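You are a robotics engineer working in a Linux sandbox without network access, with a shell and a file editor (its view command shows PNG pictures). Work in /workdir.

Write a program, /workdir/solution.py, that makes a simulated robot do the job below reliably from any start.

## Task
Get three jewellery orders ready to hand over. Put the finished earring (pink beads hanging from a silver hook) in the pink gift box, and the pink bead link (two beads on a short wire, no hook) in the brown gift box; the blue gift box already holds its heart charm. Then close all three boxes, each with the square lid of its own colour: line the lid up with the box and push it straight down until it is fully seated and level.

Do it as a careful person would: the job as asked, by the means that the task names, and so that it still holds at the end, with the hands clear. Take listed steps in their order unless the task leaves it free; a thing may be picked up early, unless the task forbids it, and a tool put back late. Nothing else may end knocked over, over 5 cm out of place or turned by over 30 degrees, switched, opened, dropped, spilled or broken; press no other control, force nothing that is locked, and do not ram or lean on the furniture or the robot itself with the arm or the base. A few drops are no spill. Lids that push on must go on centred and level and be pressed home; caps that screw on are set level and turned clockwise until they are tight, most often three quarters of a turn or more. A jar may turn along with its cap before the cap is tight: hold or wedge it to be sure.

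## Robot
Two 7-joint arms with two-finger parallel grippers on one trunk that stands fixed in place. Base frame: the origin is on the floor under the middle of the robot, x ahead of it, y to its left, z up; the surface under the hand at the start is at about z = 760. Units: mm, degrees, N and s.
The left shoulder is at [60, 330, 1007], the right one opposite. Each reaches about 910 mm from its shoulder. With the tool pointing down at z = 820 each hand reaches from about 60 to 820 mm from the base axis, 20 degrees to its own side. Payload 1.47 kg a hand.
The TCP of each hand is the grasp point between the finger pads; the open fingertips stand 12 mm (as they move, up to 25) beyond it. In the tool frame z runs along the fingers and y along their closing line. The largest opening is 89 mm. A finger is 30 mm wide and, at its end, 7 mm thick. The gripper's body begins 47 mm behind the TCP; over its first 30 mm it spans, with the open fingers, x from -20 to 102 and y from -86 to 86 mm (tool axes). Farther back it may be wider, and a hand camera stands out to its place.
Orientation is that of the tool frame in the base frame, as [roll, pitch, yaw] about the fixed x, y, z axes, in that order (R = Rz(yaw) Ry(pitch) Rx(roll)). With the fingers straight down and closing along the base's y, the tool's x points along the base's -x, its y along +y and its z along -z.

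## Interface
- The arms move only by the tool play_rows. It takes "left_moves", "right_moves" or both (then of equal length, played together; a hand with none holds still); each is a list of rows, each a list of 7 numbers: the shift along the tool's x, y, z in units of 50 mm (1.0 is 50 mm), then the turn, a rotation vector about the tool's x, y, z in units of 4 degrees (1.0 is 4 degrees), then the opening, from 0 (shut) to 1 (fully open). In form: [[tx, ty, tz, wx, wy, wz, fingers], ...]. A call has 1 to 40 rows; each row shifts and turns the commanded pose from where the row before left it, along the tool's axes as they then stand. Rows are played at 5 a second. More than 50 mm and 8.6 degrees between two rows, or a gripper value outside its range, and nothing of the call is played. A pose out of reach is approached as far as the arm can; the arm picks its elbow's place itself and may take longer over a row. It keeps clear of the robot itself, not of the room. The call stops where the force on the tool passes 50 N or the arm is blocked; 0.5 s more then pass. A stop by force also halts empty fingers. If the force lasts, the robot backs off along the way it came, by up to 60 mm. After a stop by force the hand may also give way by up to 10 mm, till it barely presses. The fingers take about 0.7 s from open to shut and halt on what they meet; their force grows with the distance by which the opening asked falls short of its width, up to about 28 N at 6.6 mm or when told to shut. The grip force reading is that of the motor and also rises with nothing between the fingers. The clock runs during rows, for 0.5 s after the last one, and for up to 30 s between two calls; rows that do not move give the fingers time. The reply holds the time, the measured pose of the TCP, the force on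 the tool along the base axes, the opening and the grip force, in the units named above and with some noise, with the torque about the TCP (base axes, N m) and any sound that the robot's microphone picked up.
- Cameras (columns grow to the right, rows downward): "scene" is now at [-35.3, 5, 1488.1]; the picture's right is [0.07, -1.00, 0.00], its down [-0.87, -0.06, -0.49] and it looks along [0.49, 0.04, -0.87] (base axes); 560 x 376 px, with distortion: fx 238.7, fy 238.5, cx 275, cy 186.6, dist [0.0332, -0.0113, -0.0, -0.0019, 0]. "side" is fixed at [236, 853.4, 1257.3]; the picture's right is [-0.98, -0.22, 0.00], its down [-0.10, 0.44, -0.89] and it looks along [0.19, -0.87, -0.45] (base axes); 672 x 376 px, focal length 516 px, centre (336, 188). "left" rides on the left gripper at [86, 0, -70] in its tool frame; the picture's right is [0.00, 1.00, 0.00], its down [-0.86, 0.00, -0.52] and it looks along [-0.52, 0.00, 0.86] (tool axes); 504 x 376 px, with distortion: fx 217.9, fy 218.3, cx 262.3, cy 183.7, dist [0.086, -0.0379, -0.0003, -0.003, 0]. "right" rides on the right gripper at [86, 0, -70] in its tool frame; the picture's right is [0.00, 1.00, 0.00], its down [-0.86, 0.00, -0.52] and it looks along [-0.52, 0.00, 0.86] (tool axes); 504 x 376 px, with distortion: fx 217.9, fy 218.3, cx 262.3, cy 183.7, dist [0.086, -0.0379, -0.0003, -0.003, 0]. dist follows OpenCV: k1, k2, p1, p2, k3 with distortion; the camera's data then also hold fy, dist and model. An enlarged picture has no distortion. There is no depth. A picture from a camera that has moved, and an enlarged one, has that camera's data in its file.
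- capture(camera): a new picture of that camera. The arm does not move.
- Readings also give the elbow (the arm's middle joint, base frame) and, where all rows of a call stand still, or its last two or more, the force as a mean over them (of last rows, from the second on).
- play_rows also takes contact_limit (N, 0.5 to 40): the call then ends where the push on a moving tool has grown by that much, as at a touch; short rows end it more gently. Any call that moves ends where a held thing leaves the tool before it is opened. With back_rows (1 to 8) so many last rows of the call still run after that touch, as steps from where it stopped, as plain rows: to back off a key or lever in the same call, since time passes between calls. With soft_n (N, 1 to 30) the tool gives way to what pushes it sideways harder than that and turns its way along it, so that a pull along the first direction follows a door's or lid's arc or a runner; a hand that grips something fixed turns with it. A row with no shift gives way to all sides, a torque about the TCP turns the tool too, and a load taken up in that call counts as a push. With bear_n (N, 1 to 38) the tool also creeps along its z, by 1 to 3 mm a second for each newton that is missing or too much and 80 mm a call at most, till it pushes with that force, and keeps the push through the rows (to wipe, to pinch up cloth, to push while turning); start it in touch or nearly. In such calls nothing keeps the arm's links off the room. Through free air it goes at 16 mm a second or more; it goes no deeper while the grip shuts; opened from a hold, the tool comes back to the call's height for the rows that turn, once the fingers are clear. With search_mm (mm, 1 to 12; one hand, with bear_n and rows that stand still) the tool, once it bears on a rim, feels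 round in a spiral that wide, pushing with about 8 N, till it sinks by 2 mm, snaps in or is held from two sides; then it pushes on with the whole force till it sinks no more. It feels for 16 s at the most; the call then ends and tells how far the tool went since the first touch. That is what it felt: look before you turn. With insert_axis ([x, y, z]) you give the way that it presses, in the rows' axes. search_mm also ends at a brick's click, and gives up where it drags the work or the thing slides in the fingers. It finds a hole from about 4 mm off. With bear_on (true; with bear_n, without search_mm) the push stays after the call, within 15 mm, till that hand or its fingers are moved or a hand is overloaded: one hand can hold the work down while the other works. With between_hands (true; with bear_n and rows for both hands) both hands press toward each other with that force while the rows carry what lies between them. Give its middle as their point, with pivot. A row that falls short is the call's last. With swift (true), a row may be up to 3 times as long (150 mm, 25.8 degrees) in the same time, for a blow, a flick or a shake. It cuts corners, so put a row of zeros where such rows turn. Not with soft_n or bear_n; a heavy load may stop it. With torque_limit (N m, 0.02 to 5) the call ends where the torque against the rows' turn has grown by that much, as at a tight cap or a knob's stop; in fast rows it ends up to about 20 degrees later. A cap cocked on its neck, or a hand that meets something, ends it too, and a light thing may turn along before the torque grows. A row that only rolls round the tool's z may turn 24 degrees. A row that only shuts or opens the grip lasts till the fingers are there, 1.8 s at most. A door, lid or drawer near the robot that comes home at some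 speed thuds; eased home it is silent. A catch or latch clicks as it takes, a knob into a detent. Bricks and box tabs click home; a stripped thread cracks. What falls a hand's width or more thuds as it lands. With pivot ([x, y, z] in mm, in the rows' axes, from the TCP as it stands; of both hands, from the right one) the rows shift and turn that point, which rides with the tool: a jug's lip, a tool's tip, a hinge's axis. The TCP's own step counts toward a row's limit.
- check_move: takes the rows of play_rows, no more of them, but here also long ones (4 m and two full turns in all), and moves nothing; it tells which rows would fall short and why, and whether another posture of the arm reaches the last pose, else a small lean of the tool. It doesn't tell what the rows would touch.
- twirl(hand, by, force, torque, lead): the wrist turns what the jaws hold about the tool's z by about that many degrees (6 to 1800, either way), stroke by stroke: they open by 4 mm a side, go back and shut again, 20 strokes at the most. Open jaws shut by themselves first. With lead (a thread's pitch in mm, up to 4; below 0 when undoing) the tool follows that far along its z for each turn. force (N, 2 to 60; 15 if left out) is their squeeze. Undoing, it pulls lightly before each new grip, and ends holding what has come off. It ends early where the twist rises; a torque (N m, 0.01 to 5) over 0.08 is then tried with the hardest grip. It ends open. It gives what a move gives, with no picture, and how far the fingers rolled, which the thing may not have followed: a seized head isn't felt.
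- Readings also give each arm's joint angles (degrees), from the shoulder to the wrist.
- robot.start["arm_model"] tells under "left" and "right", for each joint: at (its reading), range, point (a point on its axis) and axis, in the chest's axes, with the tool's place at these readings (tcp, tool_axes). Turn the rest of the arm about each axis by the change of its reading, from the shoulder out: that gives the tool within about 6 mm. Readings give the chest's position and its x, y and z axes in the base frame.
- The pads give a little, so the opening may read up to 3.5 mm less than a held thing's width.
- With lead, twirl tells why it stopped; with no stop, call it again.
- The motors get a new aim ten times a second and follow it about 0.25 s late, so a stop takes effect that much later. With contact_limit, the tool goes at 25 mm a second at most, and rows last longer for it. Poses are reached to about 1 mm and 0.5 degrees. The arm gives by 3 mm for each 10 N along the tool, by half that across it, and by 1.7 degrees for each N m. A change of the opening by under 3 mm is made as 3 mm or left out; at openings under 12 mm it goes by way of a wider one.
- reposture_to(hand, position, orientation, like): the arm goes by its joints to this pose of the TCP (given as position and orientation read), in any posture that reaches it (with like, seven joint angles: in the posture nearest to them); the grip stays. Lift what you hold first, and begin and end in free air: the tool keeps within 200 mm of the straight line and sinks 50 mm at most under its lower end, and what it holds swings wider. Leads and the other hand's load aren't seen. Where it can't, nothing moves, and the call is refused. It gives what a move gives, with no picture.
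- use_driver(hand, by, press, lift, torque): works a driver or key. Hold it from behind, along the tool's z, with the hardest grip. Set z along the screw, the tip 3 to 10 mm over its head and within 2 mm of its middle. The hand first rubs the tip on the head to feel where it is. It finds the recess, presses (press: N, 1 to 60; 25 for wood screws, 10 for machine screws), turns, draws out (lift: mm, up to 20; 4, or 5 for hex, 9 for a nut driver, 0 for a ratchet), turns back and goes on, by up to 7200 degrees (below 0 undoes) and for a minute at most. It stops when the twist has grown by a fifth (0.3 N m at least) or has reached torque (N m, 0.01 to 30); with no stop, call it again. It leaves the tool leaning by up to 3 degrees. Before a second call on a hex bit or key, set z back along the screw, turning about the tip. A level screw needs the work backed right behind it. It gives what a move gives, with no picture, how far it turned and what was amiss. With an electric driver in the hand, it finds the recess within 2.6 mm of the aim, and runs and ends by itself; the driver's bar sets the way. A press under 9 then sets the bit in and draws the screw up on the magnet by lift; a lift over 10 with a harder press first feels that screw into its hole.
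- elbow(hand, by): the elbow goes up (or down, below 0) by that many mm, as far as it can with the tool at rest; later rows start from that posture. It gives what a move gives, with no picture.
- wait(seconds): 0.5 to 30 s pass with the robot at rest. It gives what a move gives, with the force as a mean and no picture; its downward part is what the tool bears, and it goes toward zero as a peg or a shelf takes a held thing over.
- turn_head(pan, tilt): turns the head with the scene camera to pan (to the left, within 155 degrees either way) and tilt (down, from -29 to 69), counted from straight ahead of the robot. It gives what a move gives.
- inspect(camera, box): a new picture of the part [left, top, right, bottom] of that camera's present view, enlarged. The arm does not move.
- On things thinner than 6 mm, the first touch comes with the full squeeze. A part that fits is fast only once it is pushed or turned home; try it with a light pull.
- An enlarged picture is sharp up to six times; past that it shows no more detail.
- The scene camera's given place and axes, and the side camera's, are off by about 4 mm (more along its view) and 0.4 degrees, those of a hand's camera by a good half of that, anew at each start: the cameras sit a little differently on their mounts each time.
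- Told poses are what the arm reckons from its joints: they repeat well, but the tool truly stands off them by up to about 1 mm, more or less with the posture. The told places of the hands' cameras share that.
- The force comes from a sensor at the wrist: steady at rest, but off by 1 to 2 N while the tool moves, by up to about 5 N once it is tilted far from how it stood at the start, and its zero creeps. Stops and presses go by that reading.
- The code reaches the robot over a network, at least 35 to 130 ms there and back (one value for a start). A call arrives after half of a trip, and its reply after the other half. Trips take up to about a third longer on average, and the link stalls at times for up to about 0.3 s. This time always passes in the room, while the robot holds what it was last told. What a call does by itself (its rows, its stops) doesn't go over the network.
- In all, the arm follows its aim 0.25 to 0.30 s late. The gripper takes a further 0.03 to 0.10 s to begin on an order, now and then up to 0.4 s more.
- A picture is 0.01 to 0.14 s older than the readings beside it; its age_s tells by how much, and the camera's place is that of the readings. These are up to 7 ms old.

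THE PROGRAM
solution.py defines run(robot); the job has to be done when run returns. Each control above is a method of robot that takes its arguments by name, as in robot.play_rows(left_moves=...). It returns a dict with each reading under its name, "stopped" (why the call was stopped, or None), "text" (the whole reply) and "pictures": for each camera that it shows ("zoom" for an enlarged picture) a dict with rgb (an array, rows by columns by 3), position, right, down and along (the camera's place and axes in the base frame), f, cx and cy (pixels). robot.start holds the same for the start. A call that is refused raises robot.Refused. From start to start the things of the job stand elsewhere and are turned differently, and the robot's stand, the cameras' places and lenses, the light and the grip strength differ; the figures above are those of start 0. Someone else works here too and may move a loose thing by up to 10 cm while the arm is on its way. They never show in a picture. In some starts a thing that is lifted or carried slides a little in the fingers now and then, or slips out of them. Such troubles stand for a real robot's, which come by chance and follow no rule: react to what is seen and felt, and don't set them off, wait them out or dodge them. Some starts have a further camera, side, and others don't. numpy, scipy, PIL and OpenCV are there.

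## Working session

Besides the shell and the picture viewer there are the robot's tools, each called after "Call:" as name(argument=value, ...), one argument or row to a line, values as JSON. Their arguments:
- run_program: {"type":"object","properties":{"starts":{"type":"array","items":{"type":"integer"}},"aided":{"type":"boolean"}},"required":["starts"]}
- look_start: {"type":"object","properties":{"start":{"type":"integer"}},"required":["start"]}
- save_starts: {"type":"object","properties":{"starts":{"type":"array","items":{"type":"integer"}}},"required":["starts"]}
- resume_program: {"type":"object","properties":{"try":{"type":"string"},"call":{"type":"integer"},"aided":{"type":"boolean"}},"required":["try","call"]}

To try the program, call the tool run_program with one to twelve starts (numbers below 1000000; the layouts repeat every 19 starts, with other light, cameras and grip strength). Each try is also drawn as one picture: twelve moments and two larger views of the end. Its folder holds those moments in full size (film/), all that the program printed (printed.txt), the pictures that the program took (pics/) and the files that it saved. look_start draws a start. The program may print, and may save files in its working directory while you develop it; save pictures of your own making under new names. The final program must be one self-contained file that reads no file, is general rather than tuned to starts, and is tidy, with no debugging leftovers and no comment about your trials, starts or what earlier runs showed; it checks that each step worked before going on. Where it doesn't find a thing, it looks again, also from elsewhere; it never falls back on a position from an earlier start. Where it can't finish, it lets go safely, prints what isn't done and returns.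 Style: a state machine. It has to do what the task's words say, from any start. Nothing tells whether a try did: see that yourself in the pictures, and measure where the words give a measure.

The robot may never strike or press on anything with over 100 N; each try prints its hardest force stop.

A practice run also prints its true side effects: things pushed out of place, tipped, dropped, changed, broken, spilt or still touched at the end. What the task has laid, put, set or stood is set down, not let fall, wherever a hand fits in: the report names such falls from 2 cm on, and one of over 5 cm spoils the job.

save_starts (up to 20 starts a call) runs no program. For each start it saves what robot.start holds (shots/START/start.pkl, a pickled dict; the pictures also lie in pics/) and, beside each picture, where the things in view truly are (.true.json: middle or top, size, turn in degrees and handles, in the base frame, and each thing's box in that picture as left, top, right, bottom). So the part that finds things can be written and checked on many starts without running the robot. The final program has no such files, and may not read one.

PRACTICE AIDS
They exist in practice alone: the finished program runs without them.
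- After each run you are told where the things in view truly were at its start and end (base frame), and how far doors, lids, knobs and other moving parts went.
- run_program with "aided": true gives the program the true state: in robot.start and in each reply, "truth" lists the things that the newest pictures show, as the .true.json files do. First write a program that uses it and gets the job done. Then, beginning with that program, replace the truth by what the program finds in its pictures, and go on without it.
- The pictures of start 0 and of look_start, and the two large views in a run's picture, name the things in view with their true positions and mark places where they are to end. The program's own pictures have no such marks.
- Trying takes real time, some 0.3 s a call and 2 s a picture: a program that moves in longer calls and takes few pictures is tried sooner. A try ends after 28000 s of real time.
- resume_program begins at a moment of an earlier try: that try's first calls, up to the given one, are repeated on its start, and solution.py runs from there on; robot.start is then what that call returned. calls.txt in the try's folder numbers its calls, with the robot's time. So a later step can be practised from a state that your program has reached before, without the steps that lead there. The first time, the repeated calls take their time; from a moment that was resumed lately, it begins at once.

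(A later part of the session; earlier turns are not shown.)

Call:
run_program(
  starts=[107,104,105,111],
)

```text
start 107: the program ran to its end; ended at 1132 s after 873 calls; force stops 2, the hardest at 65 N; side effects: none; picture: runs/030_start107/film.png
truly, at the start (base frame, mm): gift box middle [452.0, 15.0, 773.0], turned 161.0 degrees; bead earring middle [545.0, -126.0, 761.0], turned 44.0 degrees; gift box middle [623.0, 34.0, 773.0], turned 118.0 degrees; gift box lid middle [684.0, -315.0, 766.0], turned -121.0 degrees; gift box lid middle [487.0, -287.0, 766.0], turned -166.0 degrees; gift box lid middle [542.0, 495.0, 766.0], turned -19.0 degrees; gift box middle [580.0, 160.0, 773.0], turned -90.0 degrees; heart charm middle [589.0, 160.0, 762.0], turned -90.0 degrees; bead drop middle [558.0, -136.0, 763.0], turned to -60.6 degrees (shut -125.0, open 125.0); round-nose pliers handle middle [682.0, -5.0, 766.0], turned to -0.0 degrees (shut 0.0, open 15.0); round-nose pliers middle [707.0, -2.0, 766.0], turned -90.0 degrees; sorting dish middle [730.0, 430.0, 772.0], turned -90.0 degrees; sorting dish middle [750.0, -150.0, 772.0], turned -90.0 degrees
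truly, at the end (base frame, mm): gift box middle [452.0, 15.0, 773.0], turned 161.0 degrees; bead earring middle [554.0, -142.0, 761.0], turned 89.0 degrees; gift box middle [623.0, 34.0, 773.0], turned 118.0 degrees; gift box lid middle [684.0, -315.0, 766.0], turned -121.0 degrees; gift box lid middle [487.0, -287.0, 766.0], turned -166.0 degrees; gift box lid middle [542.0, 495.0, 766.0], turned -19.0 degrees; gift box middle [580.0, 160.0, 773.0], turned -90.0 degrees; bead drop middle [571.0, -136.0, 763.0], turned to -32.7 degrees (shut -125.0, open 125.0); round-nose pliers handle middle [682.0, -5.0, 766.0], turned to -0.0 degrees (shut 0.0, open 15.0); sorting dish middle [750.0, -150.0, 772.0], turned -90.0 degrees; round-nose pliers middle [707.0, -2.0, 766.0], turned -90.0 degrees; steel bangle middle [800.0, -235.0, 762.0], turned -90.0 degrees; brass bangle middle [770.0, -320.0, 762.0], turned -90.0 degrees; heart charm middle [589.0, 160.0, 762.0], turned -90.0 degrees; ear hook middle [771.0, 119.0, 761.0], turned 9.0 degrees; ear hook middle [770.0, 119.0, 761.0], turned -166.0 degrees
truly, parts that move: bead drop turns from -125 (shut) to 125 (open) degrees: -60.6 at the start, -78 to 19 on the way, -32.7 at the end; round-nose pliers handle turns from 0 (shut) to 15 (open) degrees: -0 at the start, -0 to -0 on the way, -0 at the end

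start 104: the program ran to its end; ended at 1199 s after 875 calls; force stops 0; side effects: none; picture: runs/030_start104/film.png
truly, at the start (base frame, mm): gift box middle [483.0, -109.0, 773.0], turned 165.0 degrees; gift box middle [475.0, 80.0, 773.0], turned -61.0 degrees; gift box lid middle [634.0, -26.0, 766.0], turned -11.0 degrees; gift box lid middle [472.0, -212.0, 766.0], turned -105.0 degrees; gift box lid middle [613.0, 420.0, 766.0], turned 3.0 degrees; gift box middle [580.0, 110.0, 773.0], turned -90.0 degrees; heart charm middle [589.0, 110.0, 762.0], turned -90.0 degrees; round-nose pliers handle middle [682.0, -55.0, 766.0], turned to -0.0 degrees (shut 0.0, open 15.0)
truly, at the end (base frame, mm): gift box middle [483.0, -109.0, 773.0], turned 165.0 degrees; bead earring middle [644.0, -427.0, 761.0], turned -104.0 degrees; gift box middle [475.0, 80.0, 773.0], turned -61.0 degrees; gift box lid middle [634.0, -26.0, 766.0], turned -11.0 degrees; gift box lid middle [472.0, -212.0, 766.0], turned -105.0 degrees; gift box lid middle [613.0, 420.0, 766.0], turned 3.0 degrees; gift box middle [580.0, 110.0, 773.0], turned -90.0 degrees; bead drop middle [626.0, -430.0, 763.0], turned to -24.4 degrees (shut -125.0, open 125.0); sponge middle [730.0, -480.0, 776.0]; brass bangle middle [770.0, -370.0, 762.0], turned -90.0 degrees; steel bangle middle [800.0, -285.0, 762.0], turned -90.0 degrees; water jug middle [780.0, -625.0, 832.0], turned -70.0 degrees; sorting dish middle [750.0, -200.0, 772.0], turned -90.0 degrees; cleaner time key middle [936.0, -444.0, 802.0], slid to -0.0 (shut 0.0, open 2.0); cleaner start key middle [936.0, -516.0, 802.0], slid to -0.0 (shut 0.0, open 2.0); top drawer unit drawer middle [753.0, -380.0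, 503.0], slid to 0.0 (shut 0.0, open 455.0)
truly, parts that move: round-nose pliers handle turns from 0 (shut) to 15 (open) degrees: -0 at the start, -0 to -0 on the way, -0 at the end; cleaner time key slides from 0 (shut) to 2 (open) mm: -0 at the start, -0 to -0 on the way, -0 at the end; cleaner start key slides from 0 (shut) to 2 (open) mm: -0 at the start, -0 to -0 on the way, -0 at the end; top drawer unit drawer slides from 0 (shut) to 455 (open) mm: 0 at the start, 0 to 0 on the way, 0 at the end; bead drop turns from -125 (shut) to 125 (open) degrees: -60.6 at the start, -125 to 24.4 on the way, -24.4 at the end

start 105: the program ran to its end; ended at 352 s after 291 calls; force stops 1, the hardest at 50 N; side effects: none; picture: runs/030_start105/film.png
truly, at the start (base frame, mm): gift box middle [484.0, -112.0, 773.0], turned -79.0 degrees; gift box middle [376.0, 160.0, 773.0], turned -160.0 degrees; gift box lid middle [521.0, -258.0, 766.0], turned 85.0 degrees; gift box lid middle [446.0, 44.0, 766.0], turned -120.0 degrees; gift box lid middle [362.0, 341.0, 766.0], turned 118.0 degrees; gift box middle [480.0, 160.0, 773.0], turned -90.0 degrees; heart charm middle [489.0, 160.0, 762.0], turned -90.0 degrees; round-nose pliers handle middle [582.0, -5.0, 766.0], turned to -0.0 degrees (shut 0.0, open 15.0); sorting dish middle [650.0, -150.0, 772.0], turned -90.0 degrees
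truly, at the end (base frame, mm): gift box middle [484.0, -112.0, 773.0], turned -79.0 degrees; bead earring middle [573.0, -357.0, 761.0], turned -83.0 degrees; gift box middle [376.0, 160.0, 773.0], turned -160.0 degrees; gift box lid middle [521.0, -258.0, 766.0], turned 85.0 degrees; gift box lid middle [446.0, 44.0, 766.0], turned -120.0 degrees; gift box lid middle [362.0, 341.0, 766.0], turned 118.0 degrees; gift box middle [480.0, 160.0, 773.0], turned -90.0 degrees; bead drop middle [570.0, -371.0, 763.0], turned to 94.5 degrees (shut -125.0, open 125.0); sponge middle [630.0, -430.0, 776.0]; brass bangle middle [670.0, -320.0, 762.0], turned -90.0 degrees; steel bangle middle [700.0, -235.0, 762.0], turned -90.0 degrees; sorting dish middle [650.0, -150.0, 772.0], turned -90.0 degrees; water jug middle [680.0, -575.0, 832.0], turned -70.0 degrees; cleaner time key middle [836.0, -394.0, 802.0], slid to -0.0 (shut 0.0, open 2.0); cleaner start key middle [836.0, -466.0, 802.0], slid to -0.0 (shut 0.0, open 2.0); round-nose pliers handle middle [582.0, -5.0, 766.0], turned to -0.0 degrees (shut 0.0, open 15.0)
truly, parts that move: round-nose pliers handle turns from 0 (shut) to 15 (open) degrees: -0 at the start, -0 to -0 on the way, -0 at the end; kitchen scale tare button slides from 0 (shut) to 2 (open) mm: -0 at the start, -0 to -0 on the way, -0 at the end; bead drop turns from -125 (shut) to 125 (open) degrees: -60.6 at the start, -77 to 94.5 on the way, 94.5 at the end; cleaner time key slides from 0 (shut) to 2 (open) mm: -0 at the start, -0 to -0 on the way, -0 at the end; cleaner start key slides from 0 (shut) to 2 (open) mm: -0 at the start, -0 to -0 on the way, -0 at the end

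start 111: the program ran to its end; ended at 510 s after 369 calls; force stops 1, the hardest at 50 N; side effects: none; picture: runs/030_start111/film.png
truly, at the start (base frame, mm): gift box middle [269.0, 164.0, 773.0], turned 174.0 degrees; gift box middle [253.0, 57.0, 773.0], turned 113.0 degrees; gift box lid middle [329.0, -269.0, 766.0], turned -12.0 degrees; gift box lid middle [343.0, -167.0, 766.0], turned 175.0 degrees; gift box lid middle [422.0, 306.0, 766.0], turned -180.0 degrees; gift box middle [380.0, 160.0, 773.0], turned -90.0 degrees; heart charm middle [389.0, 160.0, 762.0], turned -90.0 degrees; sorting dish middle [550.0, -150.0, 772.0], turned -90.0 degrees; round-nose pliers handle middle [482.0, -5.0, 766.0], turned to -0.0 degrees (shut 0.0, open 15.0); round-nose pliers middle [507.0, -2.0, 766.0], turned -90.0 degrees; steel bangle middle [600.0, -235.0, 762.0], turned -90.0 degrees; sorting dish middle [530.0, 430.0, 772.0], turned -90.0 degrees; brass bangle middle [570.0, -320.0, 762.0], turned -90.0 degrees; heart charm middle [700.0, -72.0, 770.0], turned 20.0 degrees; heart charm middle [703.0, -22.0, 770.0], turned 25.0 degrees; phone middle [722.0, -54.0, 764.0], turned -105.0 degrees
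truly, at the end (base frame, mm): bead link middle [573.0, 27.0, 763.0], turned 69.0 degrees; gift box middle [269.0, 164.0, 773.0], turned 174.0 degrees; bead earring middle [718.0, -157.0, 761.0], turned 65.0 degrees; gift box middle [253.0, 57.0, 773.0], turned 113.0 degrees; gift box lid middle [329.0, -269.0, 766.0], turned -12.0 degrees; gift box lid middle [343.0, -167.0, 766.0], turned 175.0 degrees; gift box lid middle [422.0, 306.0, 766.0], turned -180.0 degrees; gift box middle [380.0, 160.0, 773.0], turned -90.0 degrees; bead drop middle [705.0, -149.0, 763.0], turned to -72.9 degrees (shut -125.0, open 125.0); heart charm middle [734.0, -95.0, 770.0], turned -65.0 degrees; phone side button middle [752.0, -88.0, 764.0], slid to -0.0 (shut 0.0, open 1.0); heart charm middle [738.0, -69.0, 770.0], turned -140.0 degrees; heart charm middle [700.0, -72.0, 770.0], turned 20.0 degrees; phone middle [722.0, -54.0, 764.0], turned -105.0 degrees; heart charm middle [703.0, -22.0, 770.0], turned 25.0 degrees; earring stand middle [900.0, -140.0, 835.0], turned -90.0 degrees
truly, parts that move: round-nose pliers handle turns from 0 (shut) to 15 (open) degrees: -0 at the start, -0 to -0 on the way, -0 at the end; kitchen scale tare button slides from 0 (shut) to 2 (open) mm: -0 at the start, -0 to -0 on the way, -0 at the end; bead drop turns from -125 (shut) to 125 (open) degrees: -60.6 at the start, -72.9 to 80 on the way, -72.9 at the end; phone side button slides from 0 (shut) to 1 (open) mm: -0 at the start, -0 to -0 on the way, -0 at the end
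```

```bash
cd /workdir && ls && grep -h RES runs/030_start*/log.txt | head -100; cat exp9.py
```

```text
__pycache__
base.py
build.sh
cj.py
control.py
control_old1.py
control_old2.py
control_old3.py
control_old4.py
data.py
debug.py
e.py
ev.py
exp1.py
exp2.py
exp3.py
exp4.py
exp5.py
exp6.py
exp7.py
exp8.py
exp9.py
exp_head.py
inj.py
jewel_truth.pkl
jewel_views.pkl
layouts.pkl
lg.py
lp.py
mont.py
pics
pics.py
prog.py
runs
shots
solution.py
st.py
start0
t10.py
t11.py
t12.py
t13.py
t14.py
t15.py
t16.py
t17.py
t18.py
t19.py
t2.py
t20.py
t21.py
t22.py
t23.py
t24.py
t25.py
t26.py
t27.py
t28.py
t29.py
t3.py
t30.py
t31.py
t32.py
t33.py
t34.py
t35.py
t36.py
t4.py
t5.py
t6.py
t7.py
t8.py
t9.py
t_survey.py
tools_truth.py
view
vision.py
vision_old2.py
vision_old3.py
vision_old4.py
RES A 760.2 760.2 760.5 0 5.7 24.5 0 5.7
RES B 760.2 761.1 761.7 0 5.7 23.9 0 5.7
RES C 760.0 760.0 760.4 0 5.7 24.4 0 5.7
RES D 760.0 761.1 761.5 0 5.7 24.3 0 5.7
RES A 760.2 760.2 760.5 0 5.7 24.1 0 5.7
RES B 760.2 761.2 761.5 0 5.7 24.5 0 5.7
RES C 760.1 760.1 760.2 0 5.7 23.8 0 5.7
RES D 760.2 761.3 761.8 0 5.7 24.1 0 5.7
RES A 760.2 760.2 760.5 0 5.7 24.1 0 5.7
RES B 760.2 761.3 761.6 0 5.7 24.4 0 5.7
RES C 760.2 760.2 760.4 0 5.7 24.2 0 5.7
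RES D 760.1 761.2 761.4 0 5.7 24.2 0 5.7
RES A 760.1 760.1 760.4 0 5.7 24.0 0 5.7
RES B 760.1 761.2 761.4 0 5.7 23.8 0 5.7
RES C 760.1 760.1 760.3 0 5.7 24.0 0 5.7
RES D 760.0 761.0 761.6 0 5.7 24.9 0 5.7
RES A 760.1 760.1 760.4 0 5.7 24.2 0 5.7
RES B 760.4 761.1 761.5 0 5.7 24.3 0 5.7
RES C 760.2 760.2 760.5 0 5.7 24.4 0 5.7
RES D 760.0 761.4 761.4 0 5.7 24.5 0 5.7
RES A 760.3 760.3 760.5 0 5.7 24.2 0 5.7
RES B 760.0 761.1 761.6 0 6.1 24.9 0 5.7
RES C 760.1 760.1 760.3 0 5.7 24.3 0 5.7
RES D 760.0 761.0 761.5 0 5.7 24.0 0 5.7
RES A 760.2 760.2 760.8 0 5.7 24.0 0 5.7
RES B 760.1 761.2 761.5 0 5.7 23.7 0 5.7
RES C 760.1 760.1 760.3 0 5.7 24.0 0 5.7
RES D 760.1 761.1 761.6 0 5.7 24.6 0 5.7
RES A 760.2 760.2 760.5 0 5.7 24.4 0 5.7
RES B 760.0 761.3 761.6 0 5.7 24.4 0 5.7
RES C 759.9 759.9 760.1 0 5.7 24.5 0 5.7
RES D 760.1 760.1 760.4 0 5.7 24.2 0 5.7
RES A 760.2 760.2 760.5 0 5.7 23.8 0 5.7
RES B 760.2 761.2 761.5 0 5.7 23.8 0 5.7
RES C 760.1 760.1 760.3 0 5.7 24.0 0 5.7
RES D 760.0 761.0 761.5 0 5.7 24.3 0 5.7
RES A 760.1 760.1 760.4 0 5.7 24.4 0 5.7
RES B 760.3 761.1 761.4 0 5.7 24.3 0 5.7
RES C 760.3 760.3 760.6 0 5.7 24.4 0 5.7
RES D 760.2 761.2 761.5 0 5.7 23.9 0 5.7
RES A 760.3 760.3 760.5 0 5.7 23.6 0 5.7
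RES B 760.2 760.9 761.1 0 5.7 24.3 0 5.7
RES C 760.1 760.1 760.4 0 5.7 24.1 0 5.7
RES D 760.0 761.1 761.4 0 5.7 23.6 0 5.7
RES A 760.1 760.1 760.3 0 6.1 24.4 0 6.1
RES B 760.0 761.2 761.5 0 5.7 24.1 0 5.7
RES C 760.2 760.2 760.5 0 5.7 23.9 0 5.7
RES D 760.3 761.2 761.6 0 5.7 24.3 0 5.7
RES A 760.3 760.3 760.6 0 5.7 23.8 0 5.7
RES B 760.0 761.3 761.7 0 5.7 24.3 0 5.7
RES C 760.0 760.0 760.3 0 5.7 24.5 0 5.7
RES D 760.3 761.0 762.1 0 5.7 23.8 0 5.7
RES A 760.2 760.2 760.5 0 5.7 24.0 0 5.7
RES B 760.3 761.4 762.1 0 5.7 24.1 0 5.7
RES C 760.0 760.0 760.3 0 5.7 23.9 0 5.7
RES D 760.0 761.3 761.5 0 5.7 24.2 0 5.7
RES A 760.3 760.3 760.6 0 6.1 24.5 0 6.1
RES B 760.3 761.2 761.6 0 5.7 23.9 0 5.7
RES C 760.0 760.0 760.3 0 5.7 24.0 0 5.7
RES D 760.1 761.1 761.4 0 5.7 24.2 0 5.7
RES A 760.2 760.2 762.3 0 5.5 26.3 0 5.5
RES B 760.4 761.2 761.8 0 5.5 25.9 0 5.5
RES C 760.2 760.2 760.7 0 6.4 27.0 0 6.4
RES D 760.3 761.3 763.4 0 3.9 25.1 0 3.9
RES A 760.1 760.1 760.5 0 5.5 26.6 0 5.5
RES B 760.2 761.3 761.6 0 6.0 26.1 0 5.5
RES C 760.2 760.2 760.6 0 5.5 26.6 0 5.5
RES D 760.3 761.4 761.8 0 5.5 26.4 0 5.5
RES A 760.4 760.4 761.0 0 5.5 26.4 0 5.5
RES B 760.3 761.3 761.7 0 5.5 26.4 0 5.5
RES C 760.0 760.0 760.4 0 5.5 26.0 0 5.5
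RES D 760.1 761.3 761.9 0 5.5 26.9 0 5.5
RES A 760.3 760.3 761.0 0 6.0 26.9 0 5.5
RES B 760.1 761.1 761.6 0 5.5 25.9 0 5.5
RES C 760.1 760.1 760.5 0 5.5 26.0 0 5.5
RES D 760.3 761.5 761.9 0 5.5 25.9 0 5.5
RES A 760.2 760.2 760.6 0 5.5 25.8 0 5.5
RES B 760.1 761.2 763.5 1 0.0 19.8 0 0.0
RES A 759.9 759.9 760.4 0 6.5 26.5 0 6.5
RES B 760.2 761.0 761.3 0 5.7 25.8 0 5.7
RES C 760.0 760.0 760.4 0 5.7 26.3 0 5.7
RES D 760.0 761.2 761.5 0 5.7 25.9 0 5.7
RES A 759.9 759.9 760.5 0 5.7 25.8 0 5.7
RES B 760.0 760.9 761.2 0 5.7 26.0 0 5.7
RES C 760.1 760.1 760.8 0 5.7 26.2 0 5.7
RES D 759.8 761.1 761.4 0 5.7 26.2 0 5.7
RES A 760.0 760.0 760.3 0 5.7 26.6 0 5.7
RES B 760.2 761.2 761.5 0 5.7 26.0 0 5.7
RES C 759.9 759.9 760.1 0 5.7 26.6 0 5.7
RES D 760.1 761.1 761.4 0 5.7 26.3 0 5.7
RES A 760.0 760.0 761.8 1 5.7 25.7 0 5.7
RES B 759.9 761.0 761.3 0 5.7 26.0 0 5.7
RES C 760.0 760.0 760.2 0 5.7 26.3 0 5.7
RES D 759.9 761.0 761.2 0 5.7 25.8 0 5.7
RES A 759.9 759.9 759.5 1 0.0 19.8 0 0.0
RES B 760.2 761.3 762.1 0 5.9 26.4 0 5.7
RES C 759.9 759.9 760.2 0 5.7 25.8 0 5.7
RES D 760.0 761.3 761.7 0 5.7 26.2 0 5.7
RES A 759.9 759.9 760.2 0 6.5 26.9 0 6.5
RES B 760.0 761.1 762.1 0 5.7 26.0 0 5.7

import random
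def run(robot):
    job = Job(Logged(robot)); rng = random.Random(1)
    job.survey()
    while job.find_jewel() is not State.PICK_JEWEL: pass
    arm = job.arm; home = job.jewel.pose; place = home
    for k in range(60):
        try:
            arm.asked = FULL_OPENING
            job.jewel = job.sight_jewel(place, LOOK - 10, 30)
            if job.jewel is None: break
            place = job.jewel.pose
            centre, yaw, opening, leeway = job.plan_grasp()
            centre = centre + rng.uniform(-3, 3) * heading(yaw + 90)
            down = arm.stance(at_height(centre, TABLE), yaw, finger_reach(opening))
            arm.grip(opening); arm.go(down.moved(12 * UP))
            arm.touch(down.moved(5 * UP), step=5) or arm.touch(down.moved(-4 * UP), 2.5, 1.0)
            z0 = arm.tips[2]; mode = "ABCD"[k % 4]
            if z0 < TABLE + 2.5:
                if mode in "BD": arm.move(arm.pose.moved(1.0 * UP))
                z1 = arm.tips[2]
                arm.grip(0.0 if mode in "AB" else 2.0)
                r = arm.reading; s1 = bool(r["stopped"]); w = arm.opening; g = r[arm.name + "_grasp_force"]; z2 = arm.tips[2]
                s2 = arm.move(arm.pose.moved(25 * UP), step=6)
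                dbg("RES", mode, "%.1f %.1f %.1f" % (z0, z1, z2), int(s1), w, g, int(bool(s2)), arm.opening)
                back = arm.stance(at_height(home.p, TABLE), yaw, finger_reach(0))
                arm.move(back.moved(25 * UP)); arm.touch(back.moved(5 * UP), step=5) or arm.touch(back, step=1.5)
                if arm.tips[2] > TABLE + 6:
                    arm.move(arm.pose.moved(-14 * (job.jewel.pose.r.apply([1., 0, 0]))), step=1.5, bear_n=3); arm.touch(arm.pose.moved((TABLE - arm.tips[2]) * UP), step=1.5)
                place = Pose.level(arm.tips, place.yaw)
                arm.grip(15.0)
            arm.go(arm.pose.moved(30 * UP))
        except Setback as e:
            dbg("!!", e); arm.grip(15.0); arm.move(arm.pose.moved(30 * UP))
```

```bash
cd /workdir && cat control.py
```

```text
# -------------------------------------------------------------------- the arms
# A hand's pose is upright here: z up from the TCP, y along the closing line and
# x away from the hand camera. TOOL turns that into the robot's own tool frame.
TOOL = Pose(np.zeros(3), Rotation.from_euler("y", 180, degrees=True))
FULL_OPENING = 88.8
FINGER_HALF, FINGER_THICK, FINGER_THICK_ABOVE = 15.0, 7.2, 12.4
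ARM_LENGTH, WRIST_OFFSET, HAND_LENGTH = 640.0, 76.0, 247.0
MOST_LEAN = 25.0
PARK_JOINTS = [-136, 65, 137, 130, -39, 104, -124]  # a posture from which the whole bench is open
AIM_STEPS = np.array([1, 1, 1, 0.5, 0.5, 0.5])      # the arm's resolution in place and turn
CRUISE, LOOK = TABLE + 170, TABLE + 75      # TCP heights for long moves and for close looks


class Setback(Exception):
    """A step did not work out. It may name the state from which to try again at once."""

    def __init__(self, what, resume=None):
        super().__init__(what)
        self.resume = resume


def finger_reach(opening):
    """How far the fingertips stand beyond the TCP; they swing on 55 mm links."""
    return np.sqrt(55.0 ** 2 - (opening / 2 - 9.0) ** 2) - 29.7


def finger_outline(pose, view):
    """The edges of the open fingertips that the hand camera sees against the bench."""
    x, z = -FINGER_HALF, -finger_reach(FULL_OPENING)
    edges = []
    for side in (1, -1):
        pad, back = side * (FULL_OPENING / 2 + 1.1), side * (FULL_OPENING / 2 + FINGER_THICK)
        edges += [((x, back - 4.8 * side, z), (x, back - 1.2 * side, z), (-1, 0, -1)),
                  ((x, back, z + 1), (x, back, z + 15), (0, side, 0)),
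                  ((x + 4, pad, z), (-x - 4, pad, z), (0, -side, 0))]
    return np.array(edges, float)


class Arm:
    def __init__(self, robot, name):
        self.robot, self.name = robot, name
        self.side = 1 if name == "left" else -1
        self.shoulder = np.array([60.0, 330.0 * self.side, 1007.0])
        self.reading = robot.start
        self.asked = FULL_OPENING
        self.lens = robot.start["pictures"][name]
        self.mount = self.pose.inverse() * told_camera(self.lens)
        self.grey = View(self.lens).grey
        self.match = 0.62           # the fit that a new calibration has to beat
        self.parked = False

    @property
    def pose(self):
        turn = Rotation.from_euler("xyz", self.reading[self.name + "_orientation"], degrees=True)
        return Pose(np.array(self.reading[self.name + "_position"], float), turn) * TOOL

    @property
    def opening(self):
        return self.reading[self.name + "_opening"]

    @property
    def tips(self):
        return self.pose.apply(-finger_reach(self.opening) * UP)

    # Reach
    def lean(self, point):
        """The least outward lean of the hand that brings the TCP to this point."""
        angles = np.radians(np.arange(0, 60, 0.25))
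        out = (apart(point, self.shoulder) - HAND_LENGTH * np.sin(angles)
               - WRIST_OFFSET * np.cos(angles))
        up = (point[2] - self.shoulder[2] + HAND_LENGTH * np.cos(angles)
              - WRIST_OFFSET * np.sin(angles))
        return float(np.degrees(min(angles[np.hypot(out, up) <= ARM_LENGTH], default=np.pi / 2)))

    def reaches(self, point, lean=MOST_LEAN):
        return (self.lean(at_height(point, TABLE + 40)) <= lean
                and apart(point, self.shoulder) > 150)

    def azimuth(self, point):
        return np.degrees(np.arctan2(point[1] - self.shoulder[1], point[0] - self.shoulder[0]))

    def stance(self, point, yaw, below=0.0):
        """The most upright pose that has the spot so far below the TCP at this point."""
        across = np.cross(heading(self.azimuth(point)), UP)
        lean = Rotation.from_rotvec(across * self.lean(point + below * UP), degrees=True)
        turn = lean * Rotation.from_euler("z", yaw, degrees=True)
        return Pose(point + turn.apply(below * UP), turn)

    def yaw_for(self, point, yaw, period):
        """Of the yaws a period apart, the first that the wrist can take at this point."""
        least = self.azimuth(point) + 20 * self.side
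        return least + self.side * (self.side * (yaw - least) % period)

    # Motion
    def coordinates(self, pose):
        """Place, lean and yaw, with the yaw counted the way that the wrist can turn."""
        up = pose.r.apply(UP)
        lean = np.cross(UP, up) / np.sinc(np.arccos(min(up[2], 1.0)) / np.pi)
        yaw = Pose(pose.p, Rotation.from_rotvec(-lean) * pose.r).yaw
        middle = self.azimuth(pose.p) + 130 * self.side
        return np.array([*pose.p, *np.degrees(lean[:2]), middle + wrap(yaw - middle)])

    @staticmethod
    def pose_at(coordinates):
        lean = Rotation.from_rotvec([*coordinates[3:5], 0], degrees=True)
        return Pose(coordinates[:3], lean * Rotation.from_euler("z", coordinates[5], degrees=True))

    def play(self, rows, **options):
        self.parked = False
        for first in range(0, len(rows), 40):
            batch = [[*map(float, row), self.asked / FULL_OPENING] for row in rows[first:][:40]]
            self.reading = self.robot.play_rows(**{self.name + "_moves": batch}, **options)
            if self.reading["stopped"]:
                break
        return self.reading["stopped"]

    def move(self, *waypoints, step=40.0, **options):
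        """Straight lines from where the hand is; tells why it was stopped, if it was."""
        stations = [self.coordinates(pose) for pose in (self.pose, *waypoints)]
        path = stations[:1]
        for a, b in zip(stations, stations[1:]):
            count = max(np.linalg.norm((b - a)[:3]) / step, np.linalg.norm((b - a)[3:]) / 7.5)
            path += list(np.linspace(a, b, int(count) + 2)[1:])
        poses = [self.pose_at(station) * TOOL for station in path]
        steps = [a.inverse() * b for a, b in zip(poses, poses[1:])]
        return self.play([[*s.p / 50, *s.r.as_rotvec(degrees=True) / 4] for s in steps], **options)

    def miss(self, target):
        error = target.inverse() * self.pose
        return np.linalg.norm(error.p), np.degrees(error.r.magnitude())

    def go(self, *waypoints, step=40.0):
        """Move through free air, and make sure that the hand got there."""
        for path in (waypoints, waypoints[-1:]):
            stopped = self.move(*path, step=step)
            if stopped:
                raise Setback(f"the {self.name} arm was stopped: {stopped}")
            if max(self.miss(waypoints[-1])) < 3.0:
                return
        raise Setback(f"the {self.name} arm fell short of its aim")

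    def above(self, pose, height):
        return self.stance(at_height(pose.p, height), self.coordinates(pose)[5])

    def travel(self, target, height, step=40.0):
        """Go to a pose, crossing the bench with the TCP no lower than this height."""
        path = [self.above(pose, height) for pose in (self.pose, target) if pose.p[2] < height - 3]
        self.go(*path, target, step=step)

    def hover(self, point, yaw, height=LOOK, beyond=0.0, step=40.0):
        """Stand over a point, or so far beyond it that the camera has a free view."""
        target = self.stance(at_height(point, height) + beyond * heading(yaw), yaw)
        self.travel(target, CRUISE if self.parked else height, step)

    def settle(self, target, points):
        """Bring points of the hand right over where the target has them.

        The arm takes its aim in coarse steps, so a lean of up to a degree makes up the rest.
        Its joints have some play, so it comes in from above each time.
        """
        def miss(pose):
            return np.abs((target.inverse() * pose).apply(points) - points)[:, :2].max()

        near, leans = (-1, 0, 1), (-2, -1, 0, 1, 2)
        trims = np.array(list(product(near, near, [0], leans, leans, [0])))
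        for tolerance in np.linspace(0.35, 0.7, 8):
            if miss(self.pose) < tolerance:
                return
            here = self.coordinates(self.pose)
            nearest = np.round((self.coordinates(target) - here) / AIM_STEPS)
            poses = [self.pose_at(here + (nearest + trim) * AIM_STEPS) for trim in trims]
            costs = [miss(pose) for pose in poses] + 0.025 * (trims[:, 3:] ** 2).sum(1)
            best = poses[np.argmin(costs)]
            self.go(best.moved(6 * UP), best, step=2)

    def touch(self, target, force=3.0, step=2.0):
        """Move gently toward a pose; tells whether something was met on the way."""
        return bool(self.move(target, step=step, contact_limit=force))

    def grip(self, opening, sink=0.0):
        self.asked = opening
        self.play([[0, 0, sink / 50, 0, 0, 0]] + [[0] * 6] * (4 if sink else 1))
        return self.opening

    def park(self):
        """Take the arm out of the head camera's view and the other arm's way."""
        if self.parked:
            return
        if self.pose.p[2] < CRUISE:
            self.move(self.above(self.pose, CRUISE))
        self.asked = FULL_OPENING
        place = Pose.level([300, 500 * self.side, 1060], 45 * self.side)
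        if self.pose.p[2] < 1000:
            self.move(self.above(self.pose.moved(0.4 * (place.p - self.pose.p)), 1000))
        try:
            self.reading = self.robot.reposture_to(
                hand=self.name, position=place.p.tolist(), like=PARK_JOINTS,
                orientation=(place * TOOL).r.as_euler("xyz", degrees=True).tolist())
        except self.robot.Refused:
            self.move(place)
        self.parked = True

    # Sight
    def picture_of(self, points):
        """An enlarged view from the hand camera, just wide enough for these points."""
        camera = self.pose * self.mount
        local = camera.inverse().apply(points)
        pixels = (self.lens["f"] * local[:, :2] / np.maximum(local[:, 2:], 20)
                  + [self.lens["cx"], self.lens["cy"]])
        whole = np.array(self.lens["rgb"].shape[1::-1])
        low, high = np.clip([pixels.min(0) - 6, pixels.max(0) + 6], 0, whole)
        size = whole * max(0.17, *((high - low) / whole))
        corner = np.clip((low + high - size) / 2, 0, whole - size)
        reply = self.robot.inspect(camera=self.name, box=[int(n) for n in (*corner, *corner + size)])
        return View(reply["pictures"]["zoom"], camera, self.grey)

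    def calibrate(self):
        """Put the camera where its view of the open fingertips says that it is."""
        hand = self.pose
        view = self.picture_of(hand.apply(block(FINGER_HALF, 58, -15, 5)))
        fit = fit_edges(view, hand, finger_outline, dark_edge, (7, 4, 2, 1, 0.7), SHIFT)
        if fit.share > self.match:
            self.mount = self.mount.moved(hand.r.inv().apply(hand.p - fit.pose.p))
            self.match = fit.share

    def look(self, points):
        """A view of these points that is blind where the fingers are in the way."""
        if self.match < 0.85 and self.opening > FULL_OPENING - 1:
            self.calibrate()
        z = -finger_reach(self.opening)
        fingers = [block(FINGER_HALF + 1, thick / 2 + 1, z + start - 1, z + 60)
                   + [0, side * (self.opening + thick) / 2, 0] for side in (1, -1)
                   for thick, start in ((FINGER_THICK, 0), (FINGER_THICK_ABOVE, 17), (50, 40))]
        return self.picture_of(points).without(*map(self.pose.apply, fingers))

    def look_around(self, point, radius):
        return self.look(at_height(point, TABLE) + block(radius, radius, 0, 10))


# --------------------------------------------------------------------- the job
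BENCH = np.array([170.0, -620.0]), np.array([880.0, 660.0])
ORDERS = {"earring": "pink", "link": "brown"}
TRIES = 8                       # setbacks that one step may have before it is given up
LID_OPENING = 81.0
LID_GRIP = 73.3                 # a light grip: a squeezed lid is too narrow for its box
PRESS = 12.0


class State(Enum):
    SURVEY = auto()
    SEARCH = auto()
    CHOOSE = auto()
    FIND_JEWEL = auto()
    PICK_JEWEL = auto()
    PUT_JEWEL = auto()
    CHECK_JEWEL = auto()
    FIND_DROPPED = auto()
    FIND_LID = auto()
    PICK_LID = auto()
    ALIGN_LID = auto()
    PUSH_LID = auto()
    PRESS_LID = auto()
    CHECK_LID = auto()
    RECOVER = auto()
    FINISH = auto()


@dataclass
class Load:
    """What a hand holds: its pose in the hand, and where it lay."""
    in_hand: Pose
    lay_at: Pose


class Job:
    def __init__(self, robot):
        self.robot = robot
        self.arms = [Arm(robot, "left"), Arm(robot, "right")]
        self.todo = [*ORDERS, *HUES]            # two pieces to pack, then three boxes to close
        self.given_up = []
        self.setbacks = 0                       # of the present step, as are the next two
        self.false_leads, self.failed_grasps = [], []
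        self.boxes, self.lids, self.leads = {}, {}, []      # the overview of the bench
        self.clutter = None
        self.box = self.lid = self.jewel = self.view = None     # seen from close by
        self.load = self.lost_at = None

    def run(self):
        state = State.SURVEY
        while state is not State.FINISH:
            try:
                state = getattr(self, state.name.lower())()
            except Exception as trouble:
                state = self.after_setback(trouble)
        self.finish()

    def after_setback(self, trouble):
        print(f"{self.step}: {trouble}")
        self.setbacks += 1
        if self.setbacks > TRIES + 1:
            return State.FINISH
        if isinstance(trouble, Setback) and trouble.resume and self.setbacks % 4:
            return trouble.resume
        return State.RECOVER

    @property
    def step(self):
        return self.todo[0]

    @property
    def colour(self):
        return ORDERS.get(self.step, self.step)

    def next_step(self):
        self.todo.pop(0)
        self.setbacks, self.false_leads, self.failed_grasps = 0, [], []
        return State.CHOOSE

    def take_arm(self, source, goal):
        """Work with the arm that best reaches both places, or at least the first."""
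        self.arm = min(self.arms, key=lambda arm: (
            not arm.reaches(source), max(apart(arm.shoulder, p) for p in (source, goal))))
        for arm in self.arms:
            if arm is not self.arm:
                arm.park()

    # The overview
    def note(self, view, low, high, close):
        """Add what a view shows of the things that are still needed."""
        for colour, box in find_boxes(view, low, high, close)[::-1]:
            if colour:
                self.boxes[colour] = box
        for colour in set(HUES) & set(self.todo):
            lid = find_lid(view, colour, low, high, close)
            if lid:
                self.lids[colour] = lid
        if self.step in ORDERS:
            self.leads += [jewel for jewel in find_jewels(view, low, high, 1.0, 0.25)
                           if any(arm.reaches(jewel.pose.p) for arm in self.arms)]

    def ruled_out(self, point):
        return any(apart(point, spot) < 25 for spot in self.false_leads)
< truncated lines 346-491 >
        point, seen = place.p, None
        near_box = any(apart(box.p, point) < radius + 60 for box in self.boxes.values())
        for beyond in (0, 65)[:1 + near_box]:
            self.arm.hover(point, self.arm.yaw_for(point, place.yaw, 180), height, beyond)
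            self.view = self.arm.look_around(point, 75 if near_box else radius + 15)
            jewels = find_jewels(self.view, point - radius - 25, point + radius + 25, 0.5, 0.2)
            for jewel in jewels:
                crowded = len(jewels) > 1 or len(jewel.wire) > 2500
                least = 0.56 if crowded else 0.5 if jewel.kind == "link" else 0.3
                if jewel.score > least and apart(jewel.pose.p, point) < radius:
                    seen = jewel
                    if self.is_wanted(jewel):
                        return jewel
        return seen

    def take_or_leave(self):
        """The sighted piece is taken up, unless it has fallen into its own box."""
        self.box = self.boxes[self.colour]
        return State.CHECK_JEWEL if self.in_own_box(self.jewel) else State.PICK_JEWEL

    def find_jewel(self):
        lead = max(self.open_leads(), key=lambda lead: lead.score + 0.1 * (lead.kind == self.step))
        self.take_arm(lead.pose.p, self.boxes[self.colour].p)
        self.jewel = self.sight_jewel(lead.pose, LOOK + 25, 35)
        if self.jewel and self.is_wanted(self.jewel):
            return self.take_or_leave()
        self.false_leads.append(lead.pose.p)
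        if self.jewel or self.setbacks:
            return State.CHOOSE
        raise Setback("it is not where the head camera saw it")

    def find_dropped(self):
        """Look from two sides at the place where the piece left the fingers."""
        self.arm.go(self.arm.above(self.arm.pose, LOOK + 25))
        self.arm.asked = FULL_OPENING
        for yaw in (0, 90):
            self.jewel = self.sight_jewel(Pose.level(self.lost_at, yaw), LOOK + 25, 60)
            if self.jewel and self.is_wanted(self.jewel):
                return self.take_or_leave()
        return State.SURVEY

    def surroundings(self):
        """The clutter and the boxes round the sighted beads, and the height they may lie at."""
        beads = self.jewel.pose
        stem = 6.0 * (self.step == "earring")
        own = beads.apply(block(8 + stem, 4.5, -3, 3) + [stem, 0, 0])
        boxes = [box for _, box in find_boxes(self.view, beads.p - 100, beads.p + 100, True)]
        view = self.view.without(own, *(box.apply(BOX_SOLID) for box in boxes))
        clutter = Clutter(view, beads.p - 45, beads.p + 45, 0.5)
        clutter.layer = cv2.GaussianBlur(clutter.layer, (0, 0), 2.0)
        flanks = [clutter.at(beads.apply(patch(9, y, y + 4))).sum() for y in (-9, 5)]
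        on_top = min(flanks) > 12 and len(self.failed_grasps) % 2 == 0
        if on_top:                      # the beads lie on a thing, and the fingers may stand on it
            clutter.layer[:] = 0
        if on_top or len(self.failed_grasps) > 2:
            return clutter, boxes, 6.0
        inside = any(outside(box, BOX_HALF, beads.p) < 0 for box in boxes)
        return clutter, boxes, 2.2 + BOX_WALL * inside

    def plan_grasp(self):
        """Where the fingertips come down round the beads, clear of all that lies near.

        Gives their middle, the hand's yaw, the opening, and how high they may be met.
        """
        beads = self.jewel.pose
        yaw = self.arm.yaw_for(beads.p, beads.yaw, 180)
        clutter, boxes, leeway = self.surroundings()
        options = []
        for opening, turn in product((18.0, 13.0), range(-30, 31, 10)):
            stance = self.arm.stance(beads.p, yaw + turn, finger_reach(opening))
            soles, shanks = (stance.r.apply(patch(FINGER_HALF, -half, half))
                             for half in (opening / 2 + 7, opening / 2 + 13))
            play = opening / 2 - BEAD_RADIUS - 2.0 - 6 * abs(np.sin(np.radians(turn)))
            for along, across in product(range(-14, 15, 2), (-play, 0, play)[:3 * (play > 0)]):
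                shift = stance.r.apply([along, across, 0])
                centre = beads.p + shift
                lifted = -(soles + shift)[:, 2].min()
                walls = sum(np.count_nonzero(np.abs(outside(box, BOX_HALF, centre + shanks)) < 3)
                            for box in boxes)
                cost = (clutter.at(centre + soles).sum() + (along / 7) ** 4 + (turn / 12) ** 2
                        + 0.4 * across ** 2 + 0.8 * (18 - opening) + 3 * lifted ** 2 + 3 * walls
                        + sum(40 for failed in self.failed_grasps if apart(failed, centre) < 4))
                options.append((cost, centre, yaw + turn, opening, leeway - soles[:, 2].min()))
        return min(options, key=lambda option: option[0])[1:]

    def pick_jewel(self):
        arm, point = self.arm, self.jewel.pose.p
        self.jewel = self.sight_jewel(self.jewel.pose, LOOK - 10, 25)
        if self.jewel is None or apart(self.jewel.pose.p, point) > 8:
            raise Setback("the beads are gone")
        centre, yaw, opening, leeway = self.plan_grasp()
        self.failed_grasps.append(centre)
        down = arm.stance(at_height(centre, TABLE), yaw, finger_reach(opening))
        arm.grip(opening)
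        arm.go(down.moved(40 * UP))
        met = arm.touch(down.moved(8 * UP), step=5) or arm.touch(down.moved(-4 * UP), 2.5, 1.0)
        if not met or arm.tips[2] > TABLE + leeway:
            raise Setback("the fingers did not get down to the beads")
        slope_across = abs(down.r.apply([0, 1.0, 0])[2])
        if not 3.5 < arm.grip(0.0, sink=(opening / 2 - BEAD_RADIUS) * slope_across) < 6.9:
            arm.grip(opening)
            raise Setback("the fingers did not close on the beads")
        self.failed_grasps.pop()
        self.load = Load(arm.pose.inverse() * self.jewel.pose, self.jewel.pose)
        self.leads = [lead for lead in self.leads if apart(lead.pose.p, point) > 30]
        arm.go(arm.pose.moved(20 * UP), step=6)
        return State.PUT_JEWEL

    def put_jewel(self):
        """Lay the piece on the floor of its box; a hook that props it up is drawn flat."""
        arm = self.arm
        hook = 1.0 if self.step == "earring" else 0.0
        self.approach_box(RIM + 10 + 22 * hook + finger_reach(0))
        draw = -14 * self.load.in_hand.r.apply([hook, 0, 0])[0]
        end = np.clip(0.8 * draw - self.load.in_hand.p[0], -14, 14)
        spot = self.box.apply([np.clip(end - draw, -15, 15), 0, 0])
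        down = arm.stance(at_height(spot, TABLE + BOX_WALL), self.box.yaw, finger_reach(0))
        arm.go(down.moved((arm.tips[2] - TABLE) * UP), step=15)
        if not arm.touch(down.moved(6 * UP), step=4):
            arm.touch(down.moved(-3 * UP), step=1)
        if TABLE + 6 < arm.tips[2] < RIM - 4:
            arm.move(arm.pose.moved(draw * heading(self.box.yaw)), step=1.5, bear_n=3)
            arm.touch(arm.pose.moved((TABLE - 1 - arm.tips[2]) * UP), step=1.5)
        if arm.tips[2] > RIM - 4:
            raise Setback("the fingers did not get down into the box")
        self.let_go(15.0)
        return State.CHECK_JEWEL

    def check_jewel(self):
        for turn in (0, 90):
            self.arm.hover(self.box.p, self.arm.yaw_for(self.box.p, self.box.yaw + turn, 180),
                           LOOK + 10, beyond=60)
            view = self.arm.look(self.box.apply(1.3 * BOX_SOLID))
            jewels = find_jewels(view, self.box.p - 55, self.box.p + 55, 0.5, 0.35)
            for _, box in find_boxes(view, self.box.p - 70, self.box.p + 70, True, [self.box]):
                if apart(box.p, self.box.p) < 40 and any(
                        outside(box, BOX_HALF - 3, jewel.pose.p) < 0 for jewel in jewels):
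                    return self.next_step()
        self.false_leads.append(self.box.p)
        raise Setback("it is not to be seen in its box")

    # Lids
    def sight_lid(self, point, radius):
        view = self.arm.look_around(point, radius)
        return find_lid(view, self.colour, point - radius - 30, point + radius + 30, close=True)

    def find_lid(self):
        """Stand over the lid, in line with it, till two looks at it agree."""
        lid, last = self.lids[self.colour], None
        for _ in range(5):
            self.take_arm(lid.p, self.boxes[self.colour].p)
            roomy = self.roomy_yaw(self.lids[self.colour])
            yaw = roomy + wrap(lid.yaw - roomy, 90)
            raised = lid.p[2] > LID_LYING + 5
            self.arm.hover(lid.p, yaw, lid.p[2] + 63 - 12 * bool(last), beyond=60 * raised)
            lid = self.sight_lid(lid.p, 55) or self.sight_lid(lid.p, 150)
            if lid is None:
                break
            if apart(lid.p, self.lids[self.colour].p) > 20:
                self.lids[self.colour] = lid
            elif last and apart(lid.p, last.p) < 1.0:
                self.lid = lid * Pose.level(np.zeros(3), 90 * round(wrap(yaw - lid.yaw) / 90))
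                if abs(lid.p[2] - LID_SEATED) < 3 and lid.tilt < 5:
                    self.box = Pose.level(at_height(lid.p, RIM), self.lid.yaw)
                    return State.PRESS_LID
                return State.PICK_LID
            last = lid
        raise Setback("the lid is not where it was")

    def pick_lid(self):
        arm = self.arm
        grasp = self.lid if self.lid.tilt > 2 else Pose.level(self.lid.p, self.lid.yaw)
        down = grasp * Pose.level((finger_reach(2 * LID_HALF) + 2.5 - LID_HEIGHT) * UP, 0)
        lift = down.r.apply(UP)
        self.failed_grasps.append(down.p)
        arm.grip(LID_OPENING)
        arm.go(down.moved(35 * lift))
        if not arm.touch(down.moved(14 * lift), step=5):
            arm.touch(down, step=3)
        if arm.pose.p[2] > down.p[2] + 3:
            raise Setback("the fingers did not get down beside the lid")
        if arm.grip(LID_GRIP - 0.3 * max(self.setbacks - 2, 0)) > 2 * LID_HALF + 2:
            arm.grip(LID_OPENING)
            raise Setback("the fingers did not close on the lid alone")
        self.failed_grasps.pop()
        lying = self.lid.p[2] < LID_LYING + 2
        self.load = Load(arm.pose.inverse() * self.lid,
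                         self.lid if lying else Pose.level(self.free_spot(), 0))
        del self.lids[self.colour]
        arm.go(arm.pose.moved(15 * UP), step=6)
        return State.ALIGN_LID

    def measure_held_lid(self):
        fit = fit_lid(self.view, self.held(), self.colour, FREE, self.arm.opening)
        if fit.share < 0.7:
            raise Setback("the lid is not to be seen in the hand")
        self.load.in_hand = self.arm.pose.inverse() * fit.pose
        return fit.pose

    def lid_has_shifted(self):
        """Whether the lid has left the place in the fingers where it was last measured."""
        held = self.held()
        fit = refit_lid(self.arm.look(held.apply(1.15 * LID_SOLID)), held, FREE, self.arm.opening)
        shift = np.abs(fit.pose.apply(LID_SOLID) - held.apply(LID_SOLID)).max()
        return fit.share < 0.75 or shift > 1.5

    def lid_over_box(self, gap):
        """The hand's pose that holds the lid level and in line, its edge so far over the rim."""
        return self.box.moved((gap + LID_HEIGHT) * UP) * self.load.in_hand.inverse()

    def align_lid(self):
        arm = self.arm
        self.approach_box(RIM + 14 + LID_HEIGHT - self.load.in_hand.p[2])
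        arm.go(self.lid_over_box(12), step=15)
        arm.go(self.lid_over_box(3), step=5)
        edge = self.load.in_hand.apply(block(BOX_HALF, BOX_HALF, -LID_HEIGHT, -LID_HEIGHT))
        arm.settle(self.lid_over_box(3), edge)
        if self.lid_has_shifted():
            raise Setback("the lid slid in the fingers", State.ALIGN_LID)
        return State.PUSH_LID

    def push_lid(self):
        arm = self.arm
        if arm.touch(arm.pose.moved(-6 * UP), 4.0) or self.lid_has_shifted():
            arm.go(arm.pose.moved(12 * UP), step=4)
            raise Setback("the lid caught on the rim", State.ALIGN_LID)
        arm.touch(self.lid_over_box(LID_SEATED - RIM - LID_HEIGHT), 4.0)
        self.let_go(LID_OPENING - 2)
        return State.PRESS_LID

    def press_lid(self):
        arm = self.arm
        down = arm.stance(at_height(self.box.p, LID_SEATED), self.box.yaw, finger_reach(0))
        arm.grip(0.0)
        arm.go(down.moved(14 * UP))
        if not arm.touch(down.moved(-4 * UP), step=1.5):
            raise Setback("no lid is to be felt on the box")
        arm.play([[0] * 6] * 8, bear_n=PRESS)
        arm.move(down.moved(15 * UP), step=8)
        arm.asked = FULL_OPENING
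        return State.CHECK_LID

    def check_lid(self):
        self.arm.hover(self.box.p, self.box.yaw, LOOK + 10, beyond=60)
        view = self.arm.look_around(self.box.p, 55)
        home = Pose.level(at_height(self.box.p, LID_SEATED), self.box.yaw)
        for width in (2 * LID_HALF, LID_GRIP):
            fit = fit_lid(view, home, self.colour, FREE, width)
            if fit.share > 0.8 and is_seated(fit.pose):
                return self.next_step()
        lid = find_lid(view, self.colour, home.p - 85, home.p + 85, close=True)
        if lid is None:
            raise Setback("the lid is not to be seen on its box")
        if is_seated(lid):
            return self.next_step()
        self.lids[self.colour] = lid
        raise Setback("the lid is not seated", State.FIND_LID)

    # Trouble
    def set_down(self):
        """Lay what the hand may still hold on the bench."""
        arm, load = self.arm, self.load
        self.load = None
        spot = load.lay_at.p
        try:
            arm.hover(spot, arm.yaw_for(spot, (load.lay_at * load.in_hand.inverse()).yaw, 180),
                      RIM + 45, step=25)
        finally:
            arm.touch(arm.pose.moved((TABLE + 12 - arm.tips[2]) * UP), step=4)
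            arm.touch(arm.pose.moved((TABLE + 1 - arm.tips[2]) * UP))

    def recover(self):
        arm = self.arm
        slipped = self.load and arm.opening < BEAD_RADIUS
        self.lost_at = at_height(arm.tips, TABLE)
        if self.load:
            self.set_down()
        if arm.opening < LID_OPENING - 3:
            arm.grip(arm.opening + 8)
        if self.setbacks >= TRIES:
            self.given_up += [step for step in self.todo if step in (self.step, self.colour)]
            self.todo = [self.step] + [step for step in self.todo if step not in self.given_up]
            self.next_step()
        elif slipped:
            return State.FIND_DROPPED
        return State.SURVEY if self.todo else State.FINISH

    def finish(self):
        for arm in self.arms:
            with suppress(self.robot.Refused):
                arm.park()
        undone = self.given_up + self.todo
        for step in undone:
            print(f"Not done: the {step} is not in its box." if step in ORDERS
                  else f"Not done: the {step} box is not closed.")
        if not undone:
            print("Both pieces are packed and all three boxes are closed.")


def run(robot):
    Job(robot).run()
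```

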